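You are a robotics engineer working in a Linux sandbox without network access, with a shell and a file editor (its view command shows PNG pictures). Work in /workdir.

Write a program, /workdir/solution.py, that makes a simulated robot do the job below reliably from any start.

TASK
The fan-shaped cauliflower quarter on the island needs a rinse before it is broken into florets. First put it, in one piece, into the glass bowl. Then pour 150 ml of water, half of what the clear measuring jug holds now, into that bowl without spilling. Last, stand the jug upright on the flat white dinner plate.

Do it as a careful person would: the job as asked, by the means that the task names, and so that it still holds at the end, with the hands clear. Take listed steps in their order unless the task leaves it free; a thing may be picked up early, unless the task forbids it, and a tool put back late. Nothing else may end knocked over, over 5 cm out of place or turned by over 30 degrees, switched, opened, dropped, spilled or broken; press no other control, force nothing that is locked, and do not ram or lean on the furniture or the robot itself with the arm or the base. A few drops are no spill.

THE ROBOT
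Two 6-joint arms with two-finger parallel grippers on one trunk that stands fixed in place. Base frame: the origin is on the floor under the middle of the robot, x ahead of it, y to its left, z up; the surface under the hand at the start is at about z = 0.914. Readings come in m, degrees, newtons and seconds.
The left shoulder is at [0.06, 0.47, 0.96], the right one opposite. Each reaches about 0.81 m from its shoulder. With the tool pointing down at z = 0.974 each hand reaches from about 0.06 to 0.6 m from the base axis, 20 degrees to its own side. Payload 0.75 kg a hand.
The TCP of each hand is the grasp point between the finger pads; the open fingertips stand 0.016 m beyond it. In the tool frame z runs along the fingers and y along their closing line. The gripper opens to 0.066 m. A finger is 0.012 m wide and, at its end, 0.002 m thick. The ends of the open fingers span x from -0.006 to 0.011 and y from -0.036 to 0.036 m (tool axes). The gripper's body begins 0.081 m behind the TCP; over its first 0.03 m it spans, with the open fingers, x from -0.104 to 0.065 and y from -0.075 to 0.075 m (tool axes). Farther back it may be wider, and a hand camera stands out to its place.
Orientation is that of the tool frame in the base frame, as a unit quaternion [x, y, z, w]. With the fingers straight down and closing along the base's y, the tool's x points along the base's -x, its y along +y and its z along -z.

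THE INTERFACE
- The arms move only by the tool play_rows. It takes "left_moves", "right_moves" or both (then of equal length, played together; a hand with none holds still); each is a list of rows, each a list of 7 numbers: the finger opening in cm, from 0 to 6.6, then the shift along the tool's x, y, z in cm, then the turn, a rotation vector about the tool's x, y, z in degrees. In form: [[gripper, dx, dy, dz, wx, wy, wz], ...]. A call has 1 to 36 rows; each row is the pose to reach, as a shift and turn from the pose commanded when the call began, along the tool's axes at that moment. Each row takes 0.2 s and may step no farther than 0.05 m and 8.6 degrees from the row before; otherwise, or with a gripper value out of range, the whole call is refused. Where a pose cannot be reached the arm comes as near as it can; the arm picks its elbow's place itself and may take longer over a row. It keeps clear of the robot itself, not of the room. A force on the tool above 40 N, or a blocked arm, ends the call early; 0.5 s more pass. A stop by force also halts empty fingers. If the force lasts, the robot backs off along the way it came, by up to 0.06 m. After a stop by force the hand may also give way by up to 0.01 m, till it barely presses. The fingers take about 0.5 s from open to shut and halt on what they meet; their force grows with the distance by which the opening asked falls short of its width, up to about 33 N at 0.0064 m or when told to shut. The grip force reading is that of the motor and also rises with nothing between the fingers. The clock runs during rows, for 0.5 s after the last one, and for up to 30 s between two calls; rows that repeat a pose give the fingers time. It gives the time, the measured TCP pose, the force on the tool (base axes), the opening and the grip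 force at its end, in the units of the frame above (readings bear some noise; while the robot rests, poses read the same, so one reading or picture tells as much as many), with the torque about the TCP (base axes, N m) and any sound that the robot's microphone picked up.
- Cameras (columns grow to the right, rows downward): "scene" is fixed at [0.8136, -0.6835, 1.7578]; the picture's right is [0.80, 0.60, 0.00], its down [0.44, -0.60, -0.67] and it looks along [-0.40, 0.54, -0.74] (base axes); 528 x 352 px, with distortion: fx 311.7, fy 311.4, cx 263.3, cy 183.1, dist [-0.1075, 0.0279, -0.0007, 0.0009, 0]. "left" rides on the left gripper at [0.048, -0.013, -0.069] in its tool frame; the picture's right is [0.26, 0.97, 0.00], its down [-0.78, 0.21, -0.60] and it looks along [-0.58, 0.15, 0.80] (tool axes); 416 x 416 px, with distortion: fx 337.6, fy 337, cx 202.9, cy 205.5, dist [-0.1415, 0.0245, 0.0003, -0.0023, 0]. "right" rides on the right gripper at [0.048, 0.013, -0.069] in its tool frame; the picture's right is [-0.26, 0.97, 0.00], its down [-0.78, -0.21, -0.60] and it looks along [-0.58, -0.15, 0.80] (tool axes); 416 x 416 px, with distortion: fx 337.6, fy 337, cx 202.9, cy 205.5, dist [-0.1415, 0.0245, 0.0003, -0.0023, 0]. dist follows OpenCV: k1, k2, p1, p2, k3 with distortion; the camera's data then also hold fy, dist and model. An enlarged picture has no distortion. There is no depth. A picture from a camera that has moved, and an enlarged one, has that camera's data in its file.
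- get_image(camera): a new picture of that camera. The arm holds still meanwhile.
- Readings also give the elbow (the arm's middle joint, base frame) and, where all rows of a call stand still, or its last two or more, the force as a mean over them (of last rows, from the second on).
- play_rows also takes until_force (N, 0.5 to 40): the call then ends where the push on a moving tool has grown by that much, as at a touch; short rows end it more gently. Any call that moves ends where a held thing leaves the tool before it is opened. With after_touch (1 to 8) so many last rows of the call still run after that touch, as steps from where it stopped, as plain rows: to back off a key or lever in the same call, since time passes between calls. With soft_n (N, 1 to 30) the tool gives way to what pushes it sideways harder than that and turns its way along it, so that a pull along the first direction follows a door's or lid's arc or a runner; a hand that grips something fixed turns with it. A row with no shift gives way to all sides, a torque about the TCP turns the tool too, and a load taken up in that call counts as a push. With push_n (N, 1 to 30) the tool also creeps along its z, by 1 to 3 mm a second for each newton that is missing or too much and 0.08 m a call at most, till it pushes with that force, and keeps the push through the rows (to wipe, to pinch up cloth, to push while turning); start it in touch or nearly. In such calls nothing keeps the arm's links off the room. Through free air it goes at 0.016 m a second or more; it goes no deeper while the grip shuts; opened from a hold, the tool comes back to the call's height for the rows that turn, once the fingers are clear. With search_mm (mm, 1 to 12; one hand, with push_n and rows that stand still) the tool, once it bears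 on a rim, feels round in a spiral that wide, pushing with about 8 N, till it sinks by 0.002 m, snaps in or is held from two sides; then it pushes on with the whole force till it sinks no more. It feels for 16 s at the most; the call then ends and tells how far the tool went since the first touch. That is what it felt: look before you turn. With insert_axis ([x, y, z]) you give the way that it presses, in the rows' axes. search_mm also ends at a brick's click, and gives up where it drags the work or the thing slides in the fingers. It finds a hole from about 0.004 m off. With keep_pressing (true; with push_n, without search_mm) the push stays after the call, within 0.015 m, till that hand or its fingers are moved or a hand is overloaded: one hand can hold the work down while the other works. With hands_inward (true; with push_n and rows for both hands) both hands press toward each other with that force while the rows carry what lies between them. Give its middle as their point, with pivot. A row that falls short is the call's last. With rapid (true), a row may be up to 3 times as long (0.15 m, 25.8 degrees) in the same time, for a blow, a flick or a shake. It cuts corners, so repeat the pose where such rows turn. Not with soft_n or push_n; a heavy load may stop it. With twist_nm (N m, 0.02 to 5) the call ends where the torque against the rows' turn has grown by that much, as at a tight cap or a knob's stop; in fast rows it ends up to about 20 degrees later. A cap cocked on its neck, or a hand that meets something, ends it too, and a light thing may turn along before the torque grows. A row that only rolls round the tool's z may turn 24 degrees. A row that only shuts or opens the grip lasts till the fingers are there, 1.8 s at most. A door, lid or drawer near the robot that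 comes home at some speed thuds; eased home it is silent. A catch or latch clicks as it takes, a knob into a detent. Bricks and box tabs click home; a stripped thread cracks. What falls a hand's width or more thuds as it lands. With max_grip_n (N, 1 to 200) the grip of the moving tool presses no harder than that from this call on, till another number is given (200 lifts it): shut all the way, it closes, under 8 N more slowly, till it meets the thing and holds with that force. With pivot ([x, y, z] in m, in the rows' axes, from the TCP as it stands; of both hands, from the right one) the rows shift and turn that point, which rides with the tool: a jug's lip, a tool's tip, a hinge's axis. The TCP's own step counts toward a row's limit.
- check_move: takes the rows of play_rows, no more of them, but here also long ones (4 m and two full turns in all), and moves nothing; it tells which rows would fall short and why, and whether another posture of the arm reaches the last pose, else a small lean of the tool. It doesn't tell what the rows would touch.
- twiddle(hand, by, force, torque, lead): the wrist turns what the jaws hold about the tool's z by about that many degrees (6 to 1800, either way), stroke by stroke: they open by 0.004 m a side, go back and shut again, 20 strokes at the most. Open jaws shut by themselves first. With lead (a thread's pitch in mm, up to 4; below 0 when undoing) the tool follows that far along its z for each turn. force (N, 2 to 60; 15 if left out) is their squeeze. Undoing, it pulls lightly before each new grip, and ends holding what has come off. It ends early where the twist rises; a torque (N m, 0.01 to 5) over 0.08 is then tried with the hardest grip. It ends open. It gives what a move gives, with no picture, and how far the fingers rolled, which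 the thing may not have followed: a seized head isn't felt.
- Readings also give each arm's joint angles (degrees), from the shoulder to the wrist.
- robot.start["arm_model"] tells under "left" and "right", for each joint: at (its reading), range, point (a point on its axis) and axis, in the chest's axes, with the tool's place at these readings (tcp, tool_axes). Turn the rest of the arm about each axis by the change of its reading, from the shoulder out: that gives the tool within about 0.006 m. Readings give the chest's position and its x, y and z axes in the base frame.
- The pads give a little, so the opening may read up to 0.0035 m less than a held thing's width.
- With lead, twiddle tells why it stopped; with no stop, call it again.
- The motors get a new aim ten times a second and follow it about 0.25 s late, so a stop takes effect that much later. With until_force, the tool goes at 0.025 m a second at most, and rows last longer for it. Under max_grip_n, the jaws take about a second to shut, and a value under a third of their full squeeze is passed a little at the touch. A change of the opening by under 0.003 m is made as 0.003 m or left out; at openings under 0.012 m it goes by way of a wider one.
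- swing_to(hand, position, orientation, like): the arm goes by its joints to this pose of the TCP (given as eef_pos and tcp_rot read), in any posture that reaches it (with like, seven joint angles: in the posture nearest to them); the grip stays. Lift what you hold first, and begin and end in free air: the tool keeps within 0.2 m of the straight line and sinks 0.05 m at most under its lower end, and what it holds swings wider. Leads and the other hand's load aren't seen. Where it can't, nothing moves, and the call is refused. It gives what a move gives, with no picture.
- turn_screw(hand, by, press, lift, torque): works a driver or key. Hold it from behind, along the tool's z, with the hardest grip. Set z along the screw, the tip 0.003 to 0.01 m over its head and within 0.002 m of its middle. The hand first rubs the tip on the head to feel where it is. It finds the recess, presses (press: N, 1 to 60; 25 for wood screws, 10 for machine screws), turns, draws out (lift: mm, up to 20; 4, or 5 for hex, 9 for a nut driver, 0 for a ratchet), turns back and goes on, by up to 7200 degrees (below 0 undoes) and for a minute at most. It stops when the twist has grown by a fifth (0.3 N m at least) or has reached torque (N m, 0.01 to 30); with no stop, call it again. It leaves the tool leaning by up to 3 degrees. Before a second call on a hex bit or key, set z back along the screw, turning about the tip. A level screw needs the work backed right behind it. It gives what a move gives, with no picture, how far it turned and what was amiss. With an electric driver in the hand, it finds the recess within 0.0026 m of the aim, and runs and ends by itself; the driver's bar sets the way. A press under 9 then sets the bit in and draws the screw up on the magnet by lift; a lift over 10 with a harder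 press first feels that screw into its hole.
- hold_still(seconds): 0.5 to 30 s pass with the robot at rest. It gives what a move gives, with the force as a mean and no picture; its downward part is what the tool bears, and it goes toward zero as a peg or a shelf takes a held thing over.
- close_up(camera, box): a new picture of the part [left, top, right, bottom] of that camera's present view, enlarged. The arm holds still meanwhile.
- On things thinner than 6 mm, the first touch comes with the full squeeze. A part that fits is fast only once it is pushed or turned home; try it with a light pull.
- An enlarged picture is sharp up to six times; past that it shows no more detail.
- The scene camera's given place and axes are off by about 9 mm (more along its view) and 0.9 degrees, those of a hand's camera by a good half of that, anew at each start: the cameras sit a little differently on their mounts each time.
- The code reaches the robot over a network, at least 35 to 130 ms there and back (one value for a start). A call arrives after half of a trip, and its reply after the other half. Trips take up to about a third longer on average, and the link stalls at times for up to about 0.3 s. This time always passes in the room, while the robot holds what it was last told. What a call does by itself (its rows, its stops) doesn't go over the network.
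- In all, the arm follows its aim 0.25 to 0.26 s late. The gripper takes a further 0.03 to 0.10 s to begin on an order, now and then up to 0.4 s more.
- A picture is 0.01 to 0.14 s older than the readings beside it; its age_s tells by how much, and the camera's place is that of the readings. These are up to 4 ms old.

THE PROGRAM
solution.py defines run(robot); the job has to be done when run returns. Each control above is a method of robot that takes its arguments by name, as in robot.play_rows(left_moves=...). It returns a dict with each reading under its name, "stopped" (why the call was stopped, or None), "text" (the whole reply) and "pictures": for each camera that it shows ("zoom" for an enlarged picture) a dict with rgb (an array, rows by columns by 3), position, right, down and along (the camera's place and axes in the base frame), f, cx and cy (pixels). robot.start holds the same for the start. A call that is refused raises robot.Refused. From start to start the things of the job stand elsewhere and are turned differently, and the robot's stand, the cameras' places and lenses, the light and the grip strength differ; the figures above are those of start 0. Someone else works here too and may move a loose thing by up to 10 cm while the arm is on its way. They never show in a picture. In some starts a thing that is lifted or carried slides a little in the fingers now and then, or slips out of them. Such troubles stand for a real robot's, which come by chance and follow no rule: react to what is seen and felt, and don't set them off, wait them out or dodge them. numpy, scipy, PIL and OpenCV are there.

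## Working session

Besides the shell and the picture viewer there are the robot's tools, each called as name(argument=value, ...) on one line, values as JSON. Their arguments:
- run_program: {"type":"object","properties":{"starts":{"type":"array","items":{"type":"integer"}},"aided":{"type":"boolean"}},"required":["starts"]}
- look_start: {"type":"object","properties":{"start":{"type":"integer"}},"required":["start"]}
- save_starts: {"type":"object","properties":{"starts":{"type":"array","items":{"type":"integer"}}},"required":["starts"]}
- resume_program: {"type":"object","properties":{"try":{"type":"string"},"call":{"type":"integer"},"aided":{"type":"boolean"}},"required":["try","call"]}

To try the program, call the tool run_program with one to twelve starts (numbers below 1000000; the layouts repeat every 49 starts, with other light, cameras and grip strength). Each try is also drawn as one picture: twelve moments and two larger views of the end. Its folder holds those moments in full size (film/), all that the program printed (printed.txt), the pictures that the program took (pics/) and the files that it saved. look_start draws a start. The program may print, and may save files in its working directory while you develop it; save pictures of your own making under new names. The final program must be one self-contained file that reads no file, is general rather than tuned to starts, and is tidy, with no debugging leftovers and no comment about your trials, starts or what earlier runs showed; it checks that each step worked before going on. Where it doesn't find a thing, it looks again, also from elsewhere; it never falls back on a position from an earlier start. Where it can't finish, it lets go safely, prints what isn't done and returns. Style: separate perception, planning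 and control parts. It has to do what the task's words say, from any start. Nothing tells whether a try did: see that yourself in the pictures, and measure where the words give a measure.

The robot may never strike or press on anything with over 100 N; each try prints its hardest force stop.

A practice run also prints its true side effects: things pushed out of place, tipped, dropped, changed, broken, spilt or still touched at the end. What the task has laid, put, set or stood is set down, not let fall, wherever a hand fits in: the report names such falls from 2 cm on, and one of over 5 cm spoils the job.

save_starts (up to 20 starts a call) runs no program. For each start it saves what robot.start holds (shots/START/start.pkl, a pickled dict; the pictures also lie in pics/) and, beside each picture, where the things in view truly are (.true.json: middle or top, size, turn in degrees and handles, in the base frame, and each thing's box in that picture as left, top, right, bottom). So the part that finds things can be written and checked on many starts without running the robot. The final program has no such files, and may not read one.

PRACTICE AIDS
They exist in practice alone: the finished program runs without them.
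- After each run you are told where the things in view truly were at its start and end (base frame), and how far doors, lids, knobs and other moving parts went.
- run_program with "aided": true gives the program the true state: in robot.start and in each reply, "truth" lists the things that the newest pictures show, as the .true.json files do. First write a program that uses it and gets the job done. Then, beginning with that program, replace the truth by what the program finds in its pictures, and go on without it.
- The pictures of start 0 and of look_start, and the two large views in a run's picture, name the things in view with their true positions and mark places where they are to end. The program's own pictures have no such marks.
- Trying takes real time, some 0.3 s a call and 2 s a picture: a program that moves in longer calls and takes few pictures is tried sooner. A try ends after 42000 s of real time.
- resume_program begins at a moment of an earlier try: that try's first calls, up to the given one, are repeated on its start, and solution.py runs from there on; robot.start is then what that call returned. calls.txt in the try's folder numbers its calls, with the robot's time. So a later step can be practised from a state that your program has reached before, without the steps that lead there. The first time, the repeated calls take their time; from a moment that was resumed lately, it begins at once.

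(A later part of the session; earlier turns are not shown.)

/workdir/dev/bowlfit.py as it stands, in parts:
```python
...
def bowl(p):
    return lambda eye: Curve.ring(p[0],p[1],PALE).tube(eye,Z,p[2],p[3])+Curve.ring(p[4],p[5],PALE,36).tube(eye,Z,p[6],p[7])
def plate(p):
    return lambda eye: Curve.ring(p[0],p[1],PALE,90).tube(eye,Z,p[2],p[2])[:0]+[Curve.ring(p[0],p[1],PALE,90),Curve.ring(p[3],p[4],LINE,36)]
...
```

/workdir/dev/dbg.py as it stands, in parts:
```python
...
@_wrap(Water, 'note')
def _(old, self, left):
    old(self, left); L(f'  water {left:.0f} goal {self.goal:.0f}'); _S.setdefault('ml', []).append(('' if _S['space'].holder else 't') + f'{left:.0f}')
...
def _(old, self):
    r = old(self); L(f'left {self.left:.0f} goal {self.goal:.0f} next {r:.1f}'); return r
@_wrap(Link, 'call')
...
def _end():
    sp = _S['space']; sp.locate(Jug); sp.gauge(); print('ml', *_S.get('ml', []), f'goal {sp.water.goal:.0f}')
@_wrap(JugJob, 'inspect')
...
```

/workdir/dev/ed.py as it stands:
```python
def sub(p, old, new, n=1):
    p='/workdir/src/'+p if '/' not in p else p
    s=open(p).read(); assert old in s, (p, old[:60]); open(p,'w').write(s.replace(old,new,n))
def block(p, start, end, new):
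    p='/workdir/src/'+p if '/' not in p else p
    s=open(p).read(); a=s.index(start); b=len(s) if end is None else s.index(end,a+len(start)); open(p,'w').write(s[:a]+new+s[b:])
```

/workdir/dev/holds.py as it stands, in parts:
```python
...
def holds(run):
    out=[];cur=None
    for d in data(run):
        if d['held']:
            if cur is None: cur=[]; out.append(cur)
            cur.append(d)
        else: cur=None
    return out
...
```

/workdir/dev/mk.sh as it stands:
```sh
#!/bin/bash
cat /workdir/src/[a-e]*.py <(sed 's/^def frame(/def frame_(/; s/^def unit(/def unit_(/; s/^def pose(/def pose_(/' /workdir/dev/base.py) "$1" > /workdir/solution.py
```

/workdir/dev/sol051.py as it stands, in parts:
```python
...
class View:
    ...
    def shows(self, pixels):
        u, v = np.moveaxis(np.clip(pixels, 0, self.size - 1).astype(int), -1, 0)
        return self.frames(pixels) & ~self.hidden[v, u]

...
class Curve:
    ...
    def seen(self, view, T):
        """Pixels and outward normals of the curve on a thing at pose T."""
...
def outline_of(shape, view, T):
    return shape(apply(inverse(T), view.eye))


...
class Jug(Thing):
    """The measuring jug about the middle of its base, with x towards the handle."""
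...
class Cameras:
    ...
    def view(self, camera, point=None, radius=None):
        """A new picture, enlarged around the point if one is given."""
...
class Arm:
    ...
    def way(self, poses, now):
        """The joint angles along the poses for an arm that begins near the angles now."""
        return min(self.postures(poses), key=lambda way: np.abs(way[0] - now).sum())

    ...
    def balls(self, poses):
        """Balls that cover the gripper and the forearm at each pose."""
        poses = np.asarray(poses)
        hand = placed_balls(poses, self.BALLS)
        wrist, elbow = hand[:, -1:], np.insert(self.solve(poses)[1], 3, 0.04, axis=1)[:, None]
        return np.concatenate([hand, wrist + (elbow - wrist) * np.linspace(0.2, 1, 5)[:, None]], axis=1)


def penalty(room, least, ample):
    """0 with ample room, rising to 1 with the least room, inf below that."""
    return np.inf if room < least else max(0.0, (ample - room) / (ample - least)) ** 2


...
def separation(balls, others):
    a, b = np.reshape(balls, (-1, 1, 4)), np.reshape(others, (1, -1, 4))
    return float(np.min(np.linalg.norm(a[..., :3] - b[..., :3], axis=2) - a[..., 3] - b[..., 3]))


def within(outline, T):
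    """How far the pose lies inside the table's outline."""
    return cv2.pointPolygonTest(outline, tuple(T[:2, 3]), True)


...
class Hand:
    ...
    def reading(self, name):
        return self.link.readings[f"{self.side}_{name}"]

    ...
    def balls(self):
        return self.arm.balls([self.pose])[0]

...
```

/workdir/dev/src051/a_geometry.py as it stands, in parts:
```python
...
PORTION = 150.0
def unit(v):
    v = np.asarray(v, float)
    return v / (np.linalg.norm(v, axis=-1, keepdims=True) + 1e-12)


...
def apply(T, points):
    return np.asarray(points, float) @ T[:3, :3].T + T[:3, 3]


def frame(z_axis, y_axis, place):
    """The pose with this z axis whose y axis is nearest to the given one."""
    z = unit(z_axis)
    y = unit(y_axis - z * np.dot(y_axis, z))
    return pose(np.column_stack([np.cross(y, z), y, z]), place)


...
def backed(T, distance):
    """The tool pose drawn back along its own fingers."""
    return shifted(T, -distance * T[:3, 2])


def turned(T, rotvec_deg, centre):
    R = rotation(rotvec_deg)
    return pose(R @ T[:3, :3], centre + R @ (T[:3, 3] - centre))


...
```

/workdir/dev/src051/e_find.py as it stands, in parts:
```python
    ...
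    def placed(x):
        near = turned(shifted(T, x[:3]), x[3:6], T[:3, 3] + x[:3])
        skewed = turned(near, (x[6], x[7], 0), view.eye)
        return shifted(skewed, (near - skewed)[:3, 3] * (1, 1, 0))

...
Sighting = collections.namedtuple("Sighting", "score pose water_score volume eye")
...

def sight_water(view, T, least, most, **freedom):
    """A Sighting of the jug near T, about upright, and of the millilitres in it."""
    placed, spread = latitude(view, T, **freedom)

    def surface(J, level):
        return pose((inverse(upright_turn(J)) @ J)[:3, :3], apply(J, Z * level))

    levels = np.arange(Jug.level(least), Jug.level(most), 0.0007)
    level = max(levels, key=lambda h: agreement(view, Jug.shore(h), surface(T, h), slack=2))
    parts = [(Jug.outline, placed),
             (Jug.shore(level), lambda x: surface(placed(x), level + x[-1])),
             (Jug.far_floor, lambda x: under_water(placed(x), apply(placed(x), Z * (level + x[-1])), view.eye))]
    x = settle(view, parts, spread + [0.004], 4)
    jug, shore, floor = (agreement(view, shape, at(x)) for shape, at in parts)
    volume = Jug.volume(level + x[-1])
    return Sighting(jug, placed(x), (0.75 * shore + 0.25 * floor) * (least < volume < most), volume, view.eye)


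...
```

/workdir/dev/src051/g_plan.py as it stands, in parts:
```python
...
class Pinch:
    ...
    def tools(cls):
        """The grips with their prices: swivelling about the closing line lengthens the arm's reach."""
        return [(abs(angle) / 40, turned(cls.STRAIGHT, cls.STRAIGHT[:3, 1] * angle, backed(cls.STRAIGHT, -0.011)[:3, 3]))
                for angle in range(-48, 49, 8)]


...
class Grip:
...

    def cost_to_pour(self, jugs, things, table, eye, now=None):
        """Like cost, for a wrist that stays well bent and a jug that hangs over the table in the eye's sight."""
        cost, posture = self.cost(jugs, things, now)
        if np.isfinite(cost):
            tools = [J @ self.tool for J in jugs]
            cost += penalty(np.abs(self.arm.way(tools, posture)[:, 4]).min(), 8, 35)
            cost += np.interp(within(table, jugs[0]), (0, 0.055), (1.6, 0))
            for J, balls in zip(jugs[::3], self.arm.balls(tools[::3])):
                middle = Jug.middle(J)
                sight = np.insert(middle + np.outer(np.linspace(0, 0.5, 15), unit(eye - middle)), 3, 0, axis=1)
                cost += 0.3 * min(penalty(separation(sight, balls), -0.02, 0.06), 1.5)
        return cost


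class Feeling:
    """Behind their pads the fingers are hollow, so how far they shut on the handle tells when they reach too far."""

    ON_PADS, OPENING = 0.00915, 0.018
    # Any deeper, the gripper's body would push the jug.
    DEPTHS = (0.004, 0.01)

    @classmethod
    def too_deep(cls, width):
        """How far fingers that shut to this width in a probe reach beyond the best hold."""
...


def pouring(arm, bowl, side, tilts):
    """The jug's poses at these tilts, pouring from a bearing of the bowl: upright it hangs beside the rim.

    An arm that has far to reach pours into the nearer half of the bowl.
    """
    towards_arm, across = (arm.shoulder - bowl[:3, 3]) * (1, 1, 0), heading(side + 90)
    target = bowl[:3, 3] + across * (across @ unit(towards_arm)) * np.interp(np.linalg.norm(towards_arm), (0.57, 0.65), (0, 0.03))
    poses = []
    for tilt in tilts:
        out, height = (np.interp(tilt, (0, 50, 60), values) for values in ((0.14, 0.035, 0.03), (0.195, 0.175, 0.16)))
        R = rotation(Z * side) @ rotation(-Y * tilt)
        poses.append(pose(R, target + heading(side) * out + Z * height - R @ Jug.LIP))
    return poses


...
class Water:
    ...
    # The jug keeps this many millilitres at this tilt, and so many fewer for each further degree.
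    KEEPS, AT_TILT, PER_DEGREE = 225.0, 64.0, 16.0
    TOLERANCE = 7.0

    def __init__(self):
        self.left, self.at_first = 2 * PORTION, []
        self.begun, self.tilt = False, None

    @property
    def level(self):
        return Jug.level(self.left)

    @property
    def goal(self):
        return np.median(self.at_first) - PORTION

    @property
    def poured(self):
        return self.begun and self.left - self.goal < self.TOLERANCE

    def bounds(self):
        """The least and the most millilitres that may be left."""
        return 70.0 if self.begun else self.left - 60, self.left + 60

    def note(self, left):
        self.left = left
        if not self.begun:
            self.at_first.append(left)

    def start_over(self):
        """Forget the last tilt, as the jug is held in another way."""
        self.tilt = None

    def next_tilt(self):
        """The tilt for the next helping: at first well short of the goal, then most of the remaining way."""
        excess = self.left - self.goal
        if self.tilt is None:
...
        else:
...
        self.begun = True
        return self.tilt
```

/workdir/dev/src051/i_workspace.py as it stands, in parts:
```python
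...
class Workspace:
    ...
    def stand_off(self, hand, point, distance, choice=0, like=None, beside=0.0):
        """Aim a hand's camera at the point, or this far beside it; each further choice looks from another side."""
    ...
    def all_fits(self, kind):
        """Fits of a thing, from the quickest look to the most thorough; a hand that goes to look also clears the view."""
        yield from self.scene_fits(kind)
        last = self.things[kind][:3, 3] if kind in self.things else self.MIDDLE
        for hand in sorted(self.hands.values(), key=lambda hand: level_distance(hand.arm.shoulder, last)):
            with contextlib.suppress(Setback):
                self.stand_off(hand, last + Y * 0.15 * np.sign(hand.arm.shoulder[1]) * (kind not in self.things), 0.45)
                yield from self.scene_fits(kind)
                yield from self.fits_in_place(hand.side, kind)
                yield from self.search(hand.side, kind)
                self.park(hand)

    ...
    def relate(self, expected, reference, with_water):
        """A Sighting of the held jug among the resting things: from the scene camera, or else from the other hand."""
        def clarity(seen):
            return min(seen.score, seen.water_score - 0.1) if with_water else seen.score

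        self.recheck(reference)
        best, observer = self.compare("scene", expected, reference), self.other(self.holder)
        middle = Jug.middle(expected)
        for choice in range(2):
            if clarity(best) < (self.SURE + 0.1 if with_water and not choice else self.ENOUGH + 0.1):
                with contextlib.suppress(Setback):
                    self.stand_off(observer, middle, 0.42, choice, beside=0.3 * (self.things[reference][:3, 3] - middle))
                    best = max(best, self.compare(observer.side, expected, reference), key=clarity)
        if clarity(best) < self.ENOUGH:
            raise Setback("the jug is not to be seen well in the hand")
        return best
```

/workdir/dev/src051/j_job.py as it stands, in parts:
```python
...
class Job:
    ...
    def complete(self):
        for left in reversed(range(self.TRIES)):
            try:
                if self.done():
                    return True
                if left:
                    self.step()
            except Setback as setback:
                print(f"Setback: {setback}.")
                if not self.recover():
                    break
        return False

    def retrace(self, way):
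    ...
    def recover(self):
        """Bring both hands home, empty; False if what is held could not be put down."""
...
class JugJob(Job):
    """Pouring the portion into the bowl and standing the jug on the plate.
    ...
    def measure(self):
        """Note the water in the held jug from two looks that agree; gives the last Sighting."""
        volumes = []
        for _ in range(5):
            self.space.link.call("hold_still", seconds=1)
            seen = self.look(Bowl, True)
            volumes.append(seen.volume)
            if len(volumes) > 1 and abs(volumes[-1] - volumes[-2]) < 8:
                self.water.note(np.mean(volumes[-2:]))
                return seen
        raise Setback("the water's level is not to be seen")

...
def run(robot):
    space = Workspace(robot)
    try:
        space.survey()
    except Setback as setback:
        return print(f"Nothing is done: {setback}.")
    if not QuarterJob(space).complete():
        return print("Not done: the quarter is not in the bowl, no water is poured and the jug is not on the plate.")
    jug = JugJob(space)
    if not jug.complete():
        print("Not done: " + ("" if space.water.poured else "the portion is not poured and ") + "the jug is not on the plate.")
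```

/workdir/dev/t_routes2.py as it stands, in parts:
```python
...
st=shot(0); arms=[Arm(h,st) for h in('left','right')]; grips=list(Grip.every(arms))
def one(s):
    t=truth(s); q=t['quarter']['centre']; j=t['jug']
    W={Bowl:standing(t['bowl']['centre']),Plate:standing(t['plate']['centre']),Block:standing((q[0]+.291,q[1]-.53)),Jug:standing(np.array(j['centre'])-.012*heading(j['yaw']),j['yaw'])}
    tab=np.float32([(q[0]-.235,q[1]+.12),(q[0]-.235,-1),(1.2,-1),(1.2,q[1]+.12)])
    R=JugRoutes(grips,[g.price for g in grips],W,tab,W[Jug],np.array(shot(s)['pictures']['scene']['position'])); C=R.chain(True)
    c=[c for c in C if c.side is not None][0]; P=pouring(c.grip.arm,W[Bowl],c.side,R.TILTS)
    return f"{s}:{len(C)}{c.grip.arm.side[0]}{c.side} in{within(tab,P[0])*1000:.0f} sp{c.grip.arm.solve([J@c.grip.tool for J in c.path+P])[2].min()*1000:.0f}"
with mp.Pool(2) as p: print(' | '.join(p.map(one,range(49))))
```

View /workdir/view/a.png

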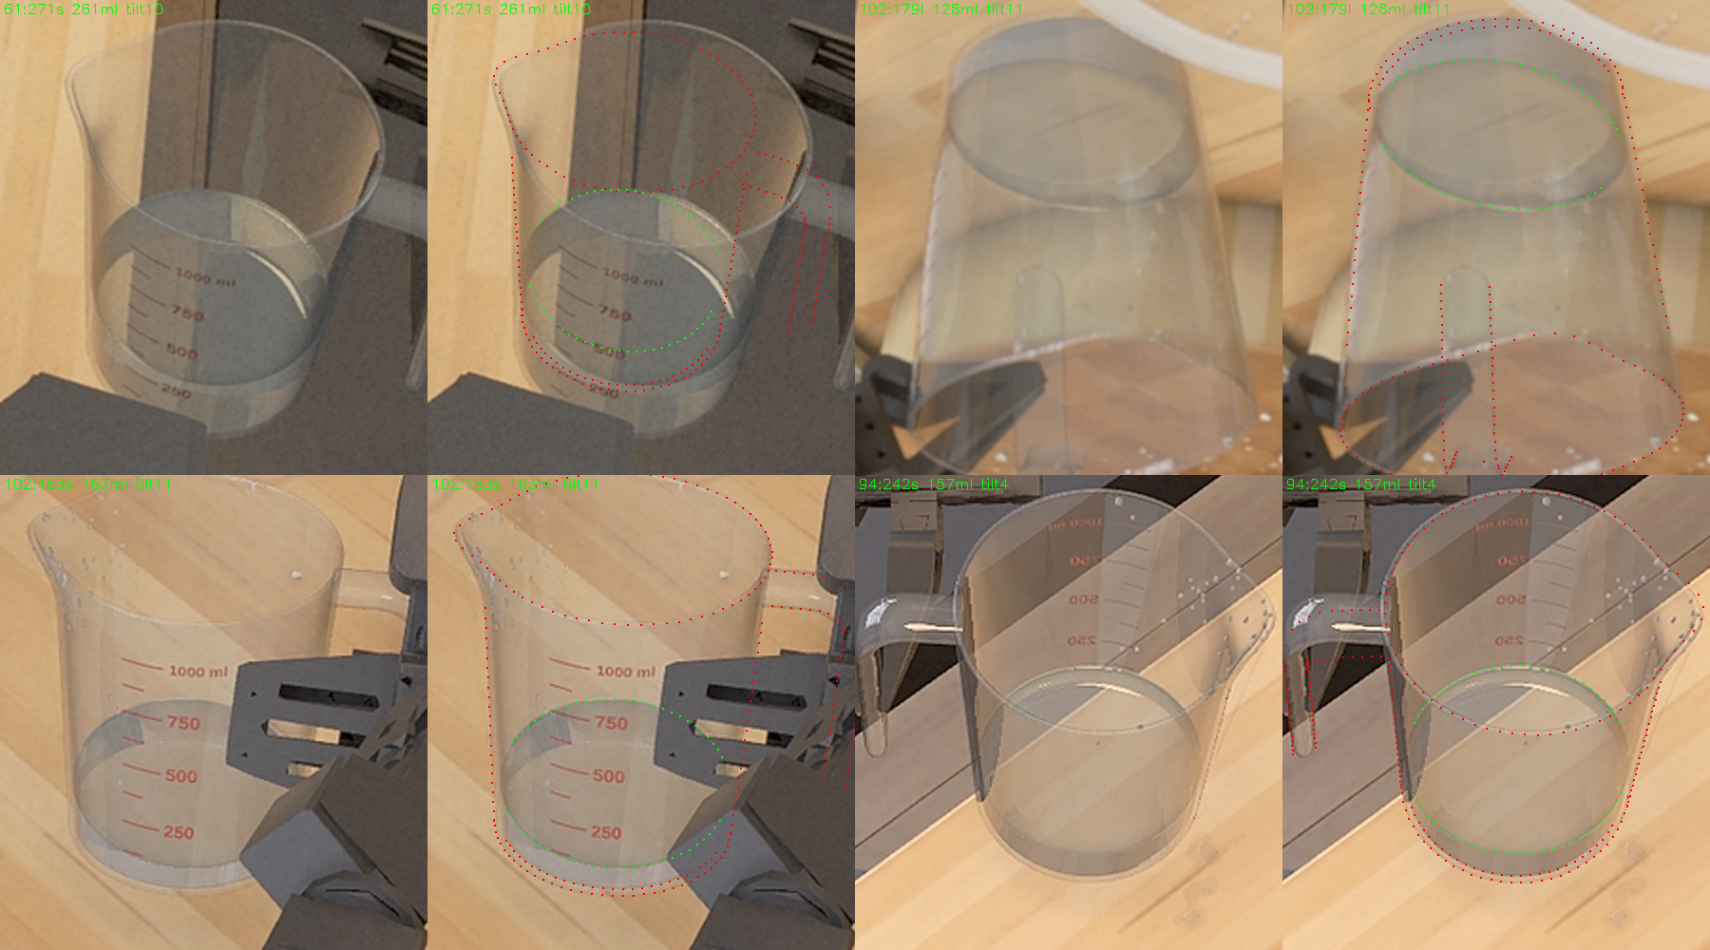

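```bash
cd /workdir && python3 - <<'EOF'
exec(open('dev/ed.py').read())
sub('e_find.py','''def sight_water(view, T, least, most, **freedom):''','''def legibility(view, T):
    """How far (0.5 to 1) a level read of the jug at T may be trusted: its base has to show, and from the side."""
    base = np.vstack([curve.seen(view, T)[0] for curve in outline_of(Jug.bottom, view, T)])
    return min(np.interp(view.shows(base).mean(), (0.2, 0.5), (0.5, 1)),
               np.interp(elevation(view.eye - T[:3, 3]), (66, 74), (1, 0.5)))


def sight_water(view, T, least, most, **freedom):''')
sub('e_find.py','''    return Sighting(jug, placed(x), (0.75 * shore + 0.25 * floor) * (least < volume < most), volume, view.eye)
''','''    water = (0.75 * shore + 0.25 * floor) * legibility(view, placed(x)) * (least < volume < most)
    return Sighting(jug, placed(x), water, volume, view.eye)
''')
block('g_plan.py','    def cost_to_pour(','class Feeling:','''    def cost_to_pour(self, jugs, things, table, eye, now=None):
        """Like cost, for a wrist that stays well bent and a jug that hangs over the table, its side in the eye's view."""
        cost, posture = self.cost(jugs, things, now)
        if np.isfinite(cost):
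            tools, water = [J @ self.tool for J in jugs], apply(jugs[0], Z * 0.03)
            sight = np.insert(water + np.outer(np.linspace(0, 0.5, 15), unit(eye - water)), 3, 0, axis=1)
            cost += (penalty(np.abs(self.arm.way(tools, posture)[:, 4]).min(), 8, 35)
                     + np.interp(within(table, jugs[0]), (0, 0.055), (1.6, 0))
                     + np.interp(elevation(eye - water), (60, 72), (0, 2))
                     + min(penalty(separation(sight, self.arm.balls(tools[:1])), -0.02, 0.06), 1.4))
        return cost


''')
sub('g_plan.py','''        return np.interp(width, (0.0055, 0.0066, 0.0085, cls.ON_PADS, 0.0096), (0.017, 0.013, 0.0095, 0.006, 0.005))''',
'''        return np.interp(width, (0.0044, 0.0055, 0.0066, 0.0085, cls.ON_PADS, 0.0096),
                         (0.023, 0.019, 0.014, 0.0095, 0.006, 0.005))''')
sub('g_plan.py','''        self.left, self.at_first = 2 * PORTION, []
        self.begun, self.tilt = False, None''','''        self.left, self.at_first = 2 * PORTION, [2 * PORTION]
        self.begun, self.tilt, self.bias = False, None, 0.0''')
block('g_plan.py','    def note(self, left):','    def start_over(','''    def note(self, left, held=False):
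        """Note a reading. Readings of the held jug err partly alike, and the one before the pour tells how."""
        if not self.begun and held:
            self.bias = 0.5 * np.clip(left - np.median(self.at_first), -10, 20)
        elif not self.begun:
            self.at_first.append(left)
        self.left = left - self.bias * held

''')
sub('j_job.py','self.water.note(np.mean(volumes[-2:]))','self.water.note(np.mean(volumes[-2:]), held=True)')
sub('j_job.py','''                if not self.recover():
                    break
''','''                if not self.recover():
                    print("There is no safe place to let go of what the hand holds.")
                    break
''')
block('j_job.py','    jug = JugJob(space)',None,'''    if not JugJob(space).complete():
        unpoured = "" if space.water.poured else "the portion is not poured and "
        return print(f"Not done: {unpoured}the jug is not on the plate.")
    print(f"Done: the quarter is in the bowl with about {space.water.out:.0f} ml of water, and the jug is on the plate.")
''')
sub('g_plan.py','''    @property
    def goal(self):
        return np.median(self.at_first) - PORTION

    @property
    def poured(self):
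        return self.begun and self.left - self.goal < self.TOLERANCE
''','''    @property
    def out(self):
        return np.median(self.at_first) - self.left

    @property
    def poured(self):
        return self.begun and self.out > PORTION - self.TOLERANCE
''')
sub('g_plan.py','''        excess = self.left - self.goal
        if self.tilt is None:
            self.tilt = self.AT_TILT + (self.KEEPS - self.goal - 38) / self.PER_DEGREE
''','''        excess = PORTION - self.out
        if self.tilt is None:
            self.tilt = self.AT_TILT + (self.KEEPS - (self.left - excess + 38)) / self.PER_DEGREE
''')
EOF
cat src/a_geometry.py; awk 'length>120{print FILENAME": "FNR": "length}' src/*.py
```

```text
import collections
import contextlib
import copy
import heapq
import itertools
import re

import cv2
import numpy as np
from scipy import ndimage
from scipy.spatial.transform import Rotation

# ----------------------------------------------------------------------------
# Geometry
# ----------------------------------------------------------------------------

X, Y, Z = np.eye(3)
TABLE = 0.914
PORTION = 150.0


def unit(v):
    v = np.asarray(v, float)
    return v / (np.linalg.norm(v, axis=-1, keepdims=True) + 1e-12)


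def heading(deg):
    """Level unit vector(s) at the given bearing."""
    a = np.radians(deg)
    return np.stack([np.cos(a), np.sin(a), np.zeros_like(a)], -1)


def bearing(v):
    return float(np.degrees(np.arctan2(v[1], v[0])))


def wrap(deg):
    return (deg + 180.0) % 360.0 - 180.0


def rotation(rotvec_deg):
    return cv2.Rodrigues(np.radians(np.asarray(rotvec_deg, float)))[0]


def rotvec(matrix):
    return Rotation.from_matrix(matrix[:3, :3]).as_rotvec(degrees=True)


def pose(turn=np.eye(3), place=(0, 0, 0)):
    T = np.eye(4)
    T[:3, :3], T[:3, 3] = turn, place
    return T


def inverse(T):
    return np.linalg.inv(T)


def apply(T, points):
    return np.asarray(points, float) @ T[:3, :3].T + T[:3, 3]


def frame(z_axis, y_axis, place):
    """The pose with this z axis whose y axis is nearest to the given one."""
    z = unit(z_axis)
    y = unit(y_axis - z * np.dot(y_axis, z))
    return pose(np.column_stack([np.cross(y, z), y, z]), place)


def aimed(towards, pitch, place):
    """The tool pointing at a bearing and pitched down, its fingers closing level."""
    ahead = heading(towards)
    return frame(ahead * np.cos(np.radians(pitch)) - Z * np.sin(np.radians(pitch)), np.cross(Z, ahead), place)


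def shifted(T, by):
    return pose(T[:3, :3], T[:3, 3] + by)


def backed(T, distance):
    """The tool pose drawn back along its own fingers."""
    return shifted(T, -distance * T[:3, 2])


def turned(T, rotvec_deg, centre):
    R = rotation(rotvec_deg)
    return pose(R @ T[:3, :3], centre + R @ (T[:3, 3] - centre))


def spins(T, angles):
    return [turned(T, Z * a, T[:3, 3]) for a in angles]


def upright_turn(T):
    """The shortest turn from upright to the lean of T."""
    return pose(rotation(unit(np.cross(Z, T[:3, 2])) * tilt_of(T)))


def standing(place, yaw=0.0, height=TABLE):
    return pose(rotation(Z * yaw), (place[0], place[1], height))


def yaw_of(T):
    return bearing(T[:3, 0])


def tilt_of(T):
    return float(np.degrees(np.arccos(np.clip(T[2, 2], -1, 1))))


def gap(A, B):
    """Distance (m) and angle (degrees) between two poses."""
    return np.linalg.norm(A[:3, 3] - B[:3, 3]), np.linalg.norm(rotvec(inverse(A) @ B))


def level_distance(a, b):
    return float(np.hypot(a[0] - b[0], a[1] - b[1]))


def between(A, B, step, turn):
    """Poses after A up to B, at most step (m) and turn (degrees) apart."""
    distance, angle = gap(A, B)
    count = max(1, int(np.ceil(max(distance / step, angle / turn))))
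    spin = rotvec(inverse(A) @ B)
    return [pose(A[:3, :3] @ rotation(spin * s), A[:3, 3] + (B[:3, 3] - A[:3, 3]) * s)
            for s in np.arange(1, count + 1) / count]


def through(poses, step, turn):
    """The path from the first pose through the others, in short steps."""
    return poses[:1] + [T for A, B in zip(poses, poses[1:]) for T in between(A, B, step, turn)]


src/g_plan.py: 57: 121
src/g_plan.py: 141: 122
src/g_plan.py: 173: 130
src/i_workspace.py: 97: 122
src/i_workspace.py: 184: 121
src/j_job.py: 524: 121
```

```bash
cd /workdir && python3 - <<'EOF'
exec(open('dev/ed.py').read())
sub('a_geometry.py','import collections\n','''"""Put the cauliflower quarter into the bowl, pour 150 ml of water on it, and stand the jug on the plate.

Perception fits the things' outlines to the edges in the pictures. Planning chooses hands, grips and
paths with a model of the arms. Control plays these paths, and checks each step by sight or by feel.
Lengths are in metres, angles in degrees, and poses are 4 x 4 matrices in the base frame.
"""

import collections
''')
sub('a_geometry.py','def wrap(deg):','''def elevation(v):
    return float(np.degrees(np.arcsin(unit(v)[2])))


def wrap(deg):''')
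sub('g_plan.py','''        return [(abs(angle) / 40, turned(cls.STRAIGHT, cls.STRAIGHT[:3, 1] * angle, backed(cls.STRAIGHT, -0.011)[:3, 3]))
                for angle in range(-48, 49, 8)]''','''        closing, bite = cls.STRAIGHT[:3, 1], backed(cls.STRAIGHT, -0.011)[:3, 3]
        return [(abs(angle) / 40, turned(cls.STRAIGHT, closing * angle, bite)) for angle in range(-48, 49, 8)]''')
sub('g_plan.py',"Like cost, for a wrist that stays well bent and a jug that hangs over the table, its side in the eye's view.","Like cost; the wrist should stay well bent, and the jug hang over the table where the eye sees its side.")
sub('g_plan.py','''    target = bowl[:3, 3] + across * (across @ unit(towards_arm)) * np.interp(np.linalg.norm(towards_arm), (0.57, 0.65), (0, 0.03))
''','''    nearer = np.interp(np.linalg.norm(towards_arm), (0.57, 0.65), (0, 0.03))
    target = bowl[:3, 3] + across * (across @ unit(towards_arm)) * nearer
''')
sub('i_workspace.py',"Fits of a thing, from the quickest look to the most thorough; a hand that goes to look also clears the view.","Fits of a thing, from the quickest look to the most thorough; a hand that goes to look clears the view.")
sub('i_workspace.py','''                    self.stand_off(observer, middle, 0.42, choice, beside=0.3 * (self.things[reference][:3, 3] - middle))
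''','''                    beside = 0.3 * (self.things[reference][:3, 3] - middle)
                    self.stand_off(observer, middle, 0.42, choice, beside=beside)
''')
sub('j_job.py','''    print(f"Done: the quarter is in the bowl with about {space.water.out:.0f} ml of water, and the jug is on the plate.")''','''    print(f"Done: the quarter and about {space.water.out:.0f} ml of water are in the bowl; the jug is on the plate.")''')
EOF
awk 'length>120{print FILENAME": "FNR": "length}' src/*.py
sed -i 's/def _(old, self, left):/def _(old, self, left, held=False):/; s/old(self, left); L(f.  water {left:.0f} goal {self.goal:.0f}.)/old(self, left, held); L(f"  water {left:.0f} out {self.out:.0f}")/; s/goal {self.goal:.0f} next/out {self.out:.0f} next/; s/goal {sp.water.goal:.0f}/out {sp.water.out:.0f}/' dev/dbg.py
sed -i 's/in{within(tab,P\[0\])\*1000:.0f}/in{within(tab,P[0])*1000:.0f} e{elevation(np.array(shot(s)["pictures"]["scene"]["position"])-P[0][:3,3]):.0f}/' dev/t_routes2.py; sed -i 's/shot(s)\["pictures"\]\["scene"\]\["position"\]/EYE/; s/^def one(s):/def one(s):\n    EYE=shot(s)["pictures"]["scene"]["position"]/' dev/t_routes2.py
python3 dev/t_routes2.py
export LC_ALL=C; cat $(ls src/*.py | sort) > solution.py; python3 - <<'EOF'
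import ast,re
s=open('/workdir/solution.py').read(); t=ast.parse(s)
names=[n.name for n in ast.walk(t) if isinstance(n,(ast.FunctionDef,ast.ClassDef))]+[x.id for n in ast.walk(t) if isinstance(n,ast.Assign) for g in n.targets for x in ast.walk(g) if isinstance(x,ast.Name) and x.id.isupper()]+'collections contextlib copy heapq itertools re cv2 ndimage'.split()
print('unused',[n for n in set(names) if len(re.findall(r'\b'+n+r'\b',s))<2]); print(re.findall(r'water\.goal|self\.goal - ',s)); print(len(s.split('\n')))
print([m.start() for m in re.finditer(r'\n\n\n\n',s)], len(re.findall(r'[^\n]\n\n?# -----.*\n# \w',s)), repr(s[-60:]))
EOF
grep -n "#" solution.py | grep -v -- "-----" | cut -c1-140
```

```text
0:4l105 in110 e36 sp90 | 1:4l90 in80 e29 sp55 | 2:5l225 in19 e41 sp71 | 3:4l225 in38 e42 sp90 | 4:2r315 in279 e53 sp81 | 5:3r165 in1 e51 sp61 | 6:4l225 in38 e39 sp127 | 7:4l225 in38 e43 sp108 | 8:5l225 in34 e56 sp112 | 9:4l225 in-7 e58 sp103 | 10:5l225 in89 e48 sp71 | 11:2r165 in-24 e39 sp62 | 12:5l225 in38 e57 sp59 | 13:4l240 in33 e49 sp100 | 14:4l225 in111 e53 sp61 | 15:4l240 in82 e39 sp101 | 16:3r315 in217 e56 sp44 | 17:5l240 in82 e55 sp127 | 18:5l240 in61 e44 sp82 | 19:5l240 in82 e54 sp101 | 20:4r300 in178 e53 sp73 | 21:4l225 in41 e56 sp72 | 22:4l240 in82 e43 sp101 | 23:2r300 in270 e40 sp61 | 24:3l240 in151 e49 sp90 | 25:4l75 in92 e37 sp99 | 26:4l105 in81 e40 sp72 | 27:5l225 in88 e37 sp102 | 28:4l225 in7 e36 sp59 | 29:4l225 in38 e47 sp108 | 30:4l240 in82 e60 sp127 | 31:5l225 in-3 e59 sp97 | 32:6l240 in82 e57 sp85 | 33:4l240 in82 e55 sp91 | 34:5l240 in77 e51 sp78 | 35:4l225 in4 e45 sp86 | 36:3l240 in82 e45 sp63 | 37:4l225 in34 e45 sp112 | 38:5l240 in82 e50 sp126 | 39:4l240 in82 e51 sp112 | 40:4l225 in75 e40 sp87 | 41:5l225 in34 e54 sp112 | 42:4l240 in82 e53 sp70 | 43:4l225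 in-14 e48 sp105 | 44:3l225 in96 e59 sp128 | 45:4l120 in78 e36 sp109 | 46:4l240 in82 e49 sp74 | 47:4l240 in70 e53 sp76 | 48:5l240 in82 e43 sp80
unused []
[]
2297
[] 3 '0f} ml of water are in the bowl; the jug is on the plate.")\n'
21:# Geometry
146:# Perception: pictures, and outlines fitted to their edges
149:# What an edge looks like: the mix of log colour channels that falls when it is
150:# crossed outwards, or None for any step or thin line.
398:# Perception: the shapes of the things
629:# Perception: finding things in a picture
852:# Planning: reach and clearance
861:    # With less reach to spare than this, a loaded arm may read its own friction as a great force.
863:    # Balls (x, y, z, radius) that cover the gripper, in the tool frame.
1044:# Planning: how to handle the quarter
1136:# Planning: how to handle the jug
1143:    # Low on the handle's straight bar: a jug that slides keeps its lean until the fingers come to the bend.
1147:    # Under the jug's weight, hand and jug hang lower than the readings say.
1149:    # Tilted, the jug loads the fingers less: of a further sag, at most so many degrees stay.
1199:    # Any deeper, the gripper's body would push the jug.
1346:    # The jug keeps this many millilitres at this tilt, and so many fewer for each further degree.
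1392:# Control: the hands
1427:    # Degrees by which each joint trails as its angle falls and as it rises, with the wrist half a metre out.
1585:# Control: looking around and moving among the things
1774:# Control: the job
```

```bash
cd /workdir; ls; wc -l solution.py src/*.py; grep -n -B3 -A2 '^# =\|^# -' solution.py | head -150
```

```text
dev
pics
runs
shots
solution.py
src
start0
view
  2296 solution.py
   144 src/a_geometry.py
   252 src/c_edges.py
   231 src/d_shapes.py
   174 src/e_find.py
    49 src/ee_cameras.py
   192 src/f_arm.py
   348 src/g_plan.py
   193 src/h_control.py
   189 src/i_workspace.py
   524 src/j_job.py
  4592 total
17-from scipy import ndimage
18-from scipy.spatial.transform import Rotation
19-
20:# ----------------------------------------------------------------------------
21-# Geometry
22:# ----------------------------------------------------------------------------
23-
24-X, Y, Z = np.eye(3)
--
142-    return poses[:1] + [T for A, B in zip(poses, poses[1:]) for T in between(A, B, step, turn)]
143-
144-
145:# ----------------------------------------------------------------------------
146-# Perception: pictures, and outlines fitted to their edges
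147:# ----------------------------------------------------------------------------
148-
149-# What an edge looks like: the mix of log colour channels that falls when it is
--
394-    return found
395-
396-
397:# ----------------------------------------------------------------------------
398-# Perception: the shapes of the things
399:# ----------------------------------------------------------------------------
400-
401-
--
625-        return float(np.interp(volume, [cls.volume(h) for h in levels], levels))
626-
627-
628:# ----------------------------------------------------------------------------
629-# Perception: finding things in a picture
630:# ----------------------------------------------------------------------------
631-
632-
--
848-        return view
849-
850-
851:# ----------------------------------------------------------------------------
852-# Planning: reach and clearance
853:# ----------------------------------------------------------------------------
854-
855-
--
1040-    return [option[1:] for option in sorted(options, key=lambda option: option[0]) if np.isfinite(option[0])]
1041-
1042-
1043:# ----------------------------------------------------------------------------
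1044-# Planning: how to handle the quarter
1045:# ----------------------------------------------------------------------------
1046-
1047-FINGER_MIDDLE, FINGERTIP = 0.0026, 0.016
--
1132-    return cost(way), way
1133-
1134-
1135:# ----------------------------------------------------------------------------
1136-# Planning: how to handle the jug
1137:# ----------------------------------------------------------------------------
1138-
1139-
--
1388-            self.tilt += (0.8 * excess + 1) / self.PER_DEGREE
1389-        self.begun = True
1390-        return self.tilt
1391:# ----------------------------------------------------------------------------
1392-# Control: the hands
1393:# ----------------------------------------------------------------------------
1394-
1395-
--
1581-        self.fingers(0.0, rows, max_grip_n=force)
1582-
1583-
1584:# ----------------------------------------------------------------------------
1585-# Control: looking around and moving among the things
1586:# ----------------------------------------------------------------------------
1587-
1588-
--
1770-        if clarity(best) < self.ENOUGH:
1771-            raise Setback("the jug is not to be seen well in the hand")
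1772-        return best
1773:# ----------------------------------------------------------------------------
1774-# Control: the job
1775:# ----------------------------------------------------------------------------
1776-
1777-
```

```bash
cd /workdir; for f in src/*.py; do echo "== $f: $(tail -c 60 $f | od -c | tail -3 | tr -s ' ' | head -2 | tr '\n' ' ')"; done; sed -n 795,812p solution.py; sed -n 1,20p solution.py
```

```text
== src/a_geometry.py: 0000040 e t w e e n ( A , B , s t e 0000060 p , t u r n ) ] \n \n \n 
== src/c_edges.py: 0000040 e p ) ] = 0 \n r e t 0000060 u r n f o u n d \n \n \n 
== src/d_shapes.py: 0000040 o r h i n l e v e l s ] , 0000060 l e v e l s ) ) \n \n \n 
== src/e_find.py: 0000040 s u m ( ) , 0 . 5 * l e n 0000060 ( p o i n t s ) ) \n \n \n 
== src/ee_cameras.py: 0000040 l s ( ) ) \n r e 0000060 t u r n v i e w \n \n \n 
== src/f_arm.py: 0000040 f n p . i s f i n i t e ( o p 0000060 t i o n [ 0 ] ) ] \n \n \n 
== src/g_plan.py: 0000040 u e \n r e t u r 0000060 n s e l f . t i l t \n 
== src/h_control.py: 0000040 , r o w s , m a x _ g r i p 0000060 _ n = f o r c e ) \n \n \n 
== src/i_workspace.py: 0000040 h a n d " ) \n  0000060 r e t u r n b e s t \n 
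== src/j_job.py: 0000040 t h e j u g i s o n t 0000060 h e p l a t e . " ) \n 
    pixels = view.project(points)
    colour = view.sample(pixels[None])[0]
    wood = np.median(view.sample(view.project(centre + heading(np.arange(0, 360, 5.0)) * 0.13)[None])[0], axis=0)
    shown = view.shows(pixels)
    return np.sum(((colour - wood) @ PALE > 0.15) & shown) / max(shown.sum(), 0.5 * len(points))


class Cameras:
    """Takes pictures and gives them as Views in the frame in which the hands move."""

    def __init__(self, link, hands):
        self.link, self.hands = link, hands
        self.scene_shift = np.zeros(3)
        self.wide = {name: View(picture) for name, picture in link.readings["pictures"].items()}
        self.scene = self.wide["scene"].pose
        self.mount_error = {side: camera_mount_error(self.wide[side], hand.pose) for side, hand in hands.items()}
        self.on_tool = {side: self.mount_error[side] @ inverse(hand.pose) @ self.wide[side].pose
                        for side, hand in hands.items()}
"""Put the cauliflower quarter into the bowl, pour 150 ml of water on it, and stand the jug on the plate.

Perception fits the things' outlines to the edges in the pictures. Planning chooses hands, grips and
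paths with a model of the arms. Control plays these paths, and checks each step by sight or by feel.
Lengths are in metres, angles in degrees, and poses are 4 x 4 matrices in the base frame.
"""

import collections
import contextlib
import copy
import heapq
import itertools
import re

import cv2
import numpy as np
from scipy import ndimage
from scipy.spatial.transform import Rotation

# ----------------------------------------------------------------------------
```

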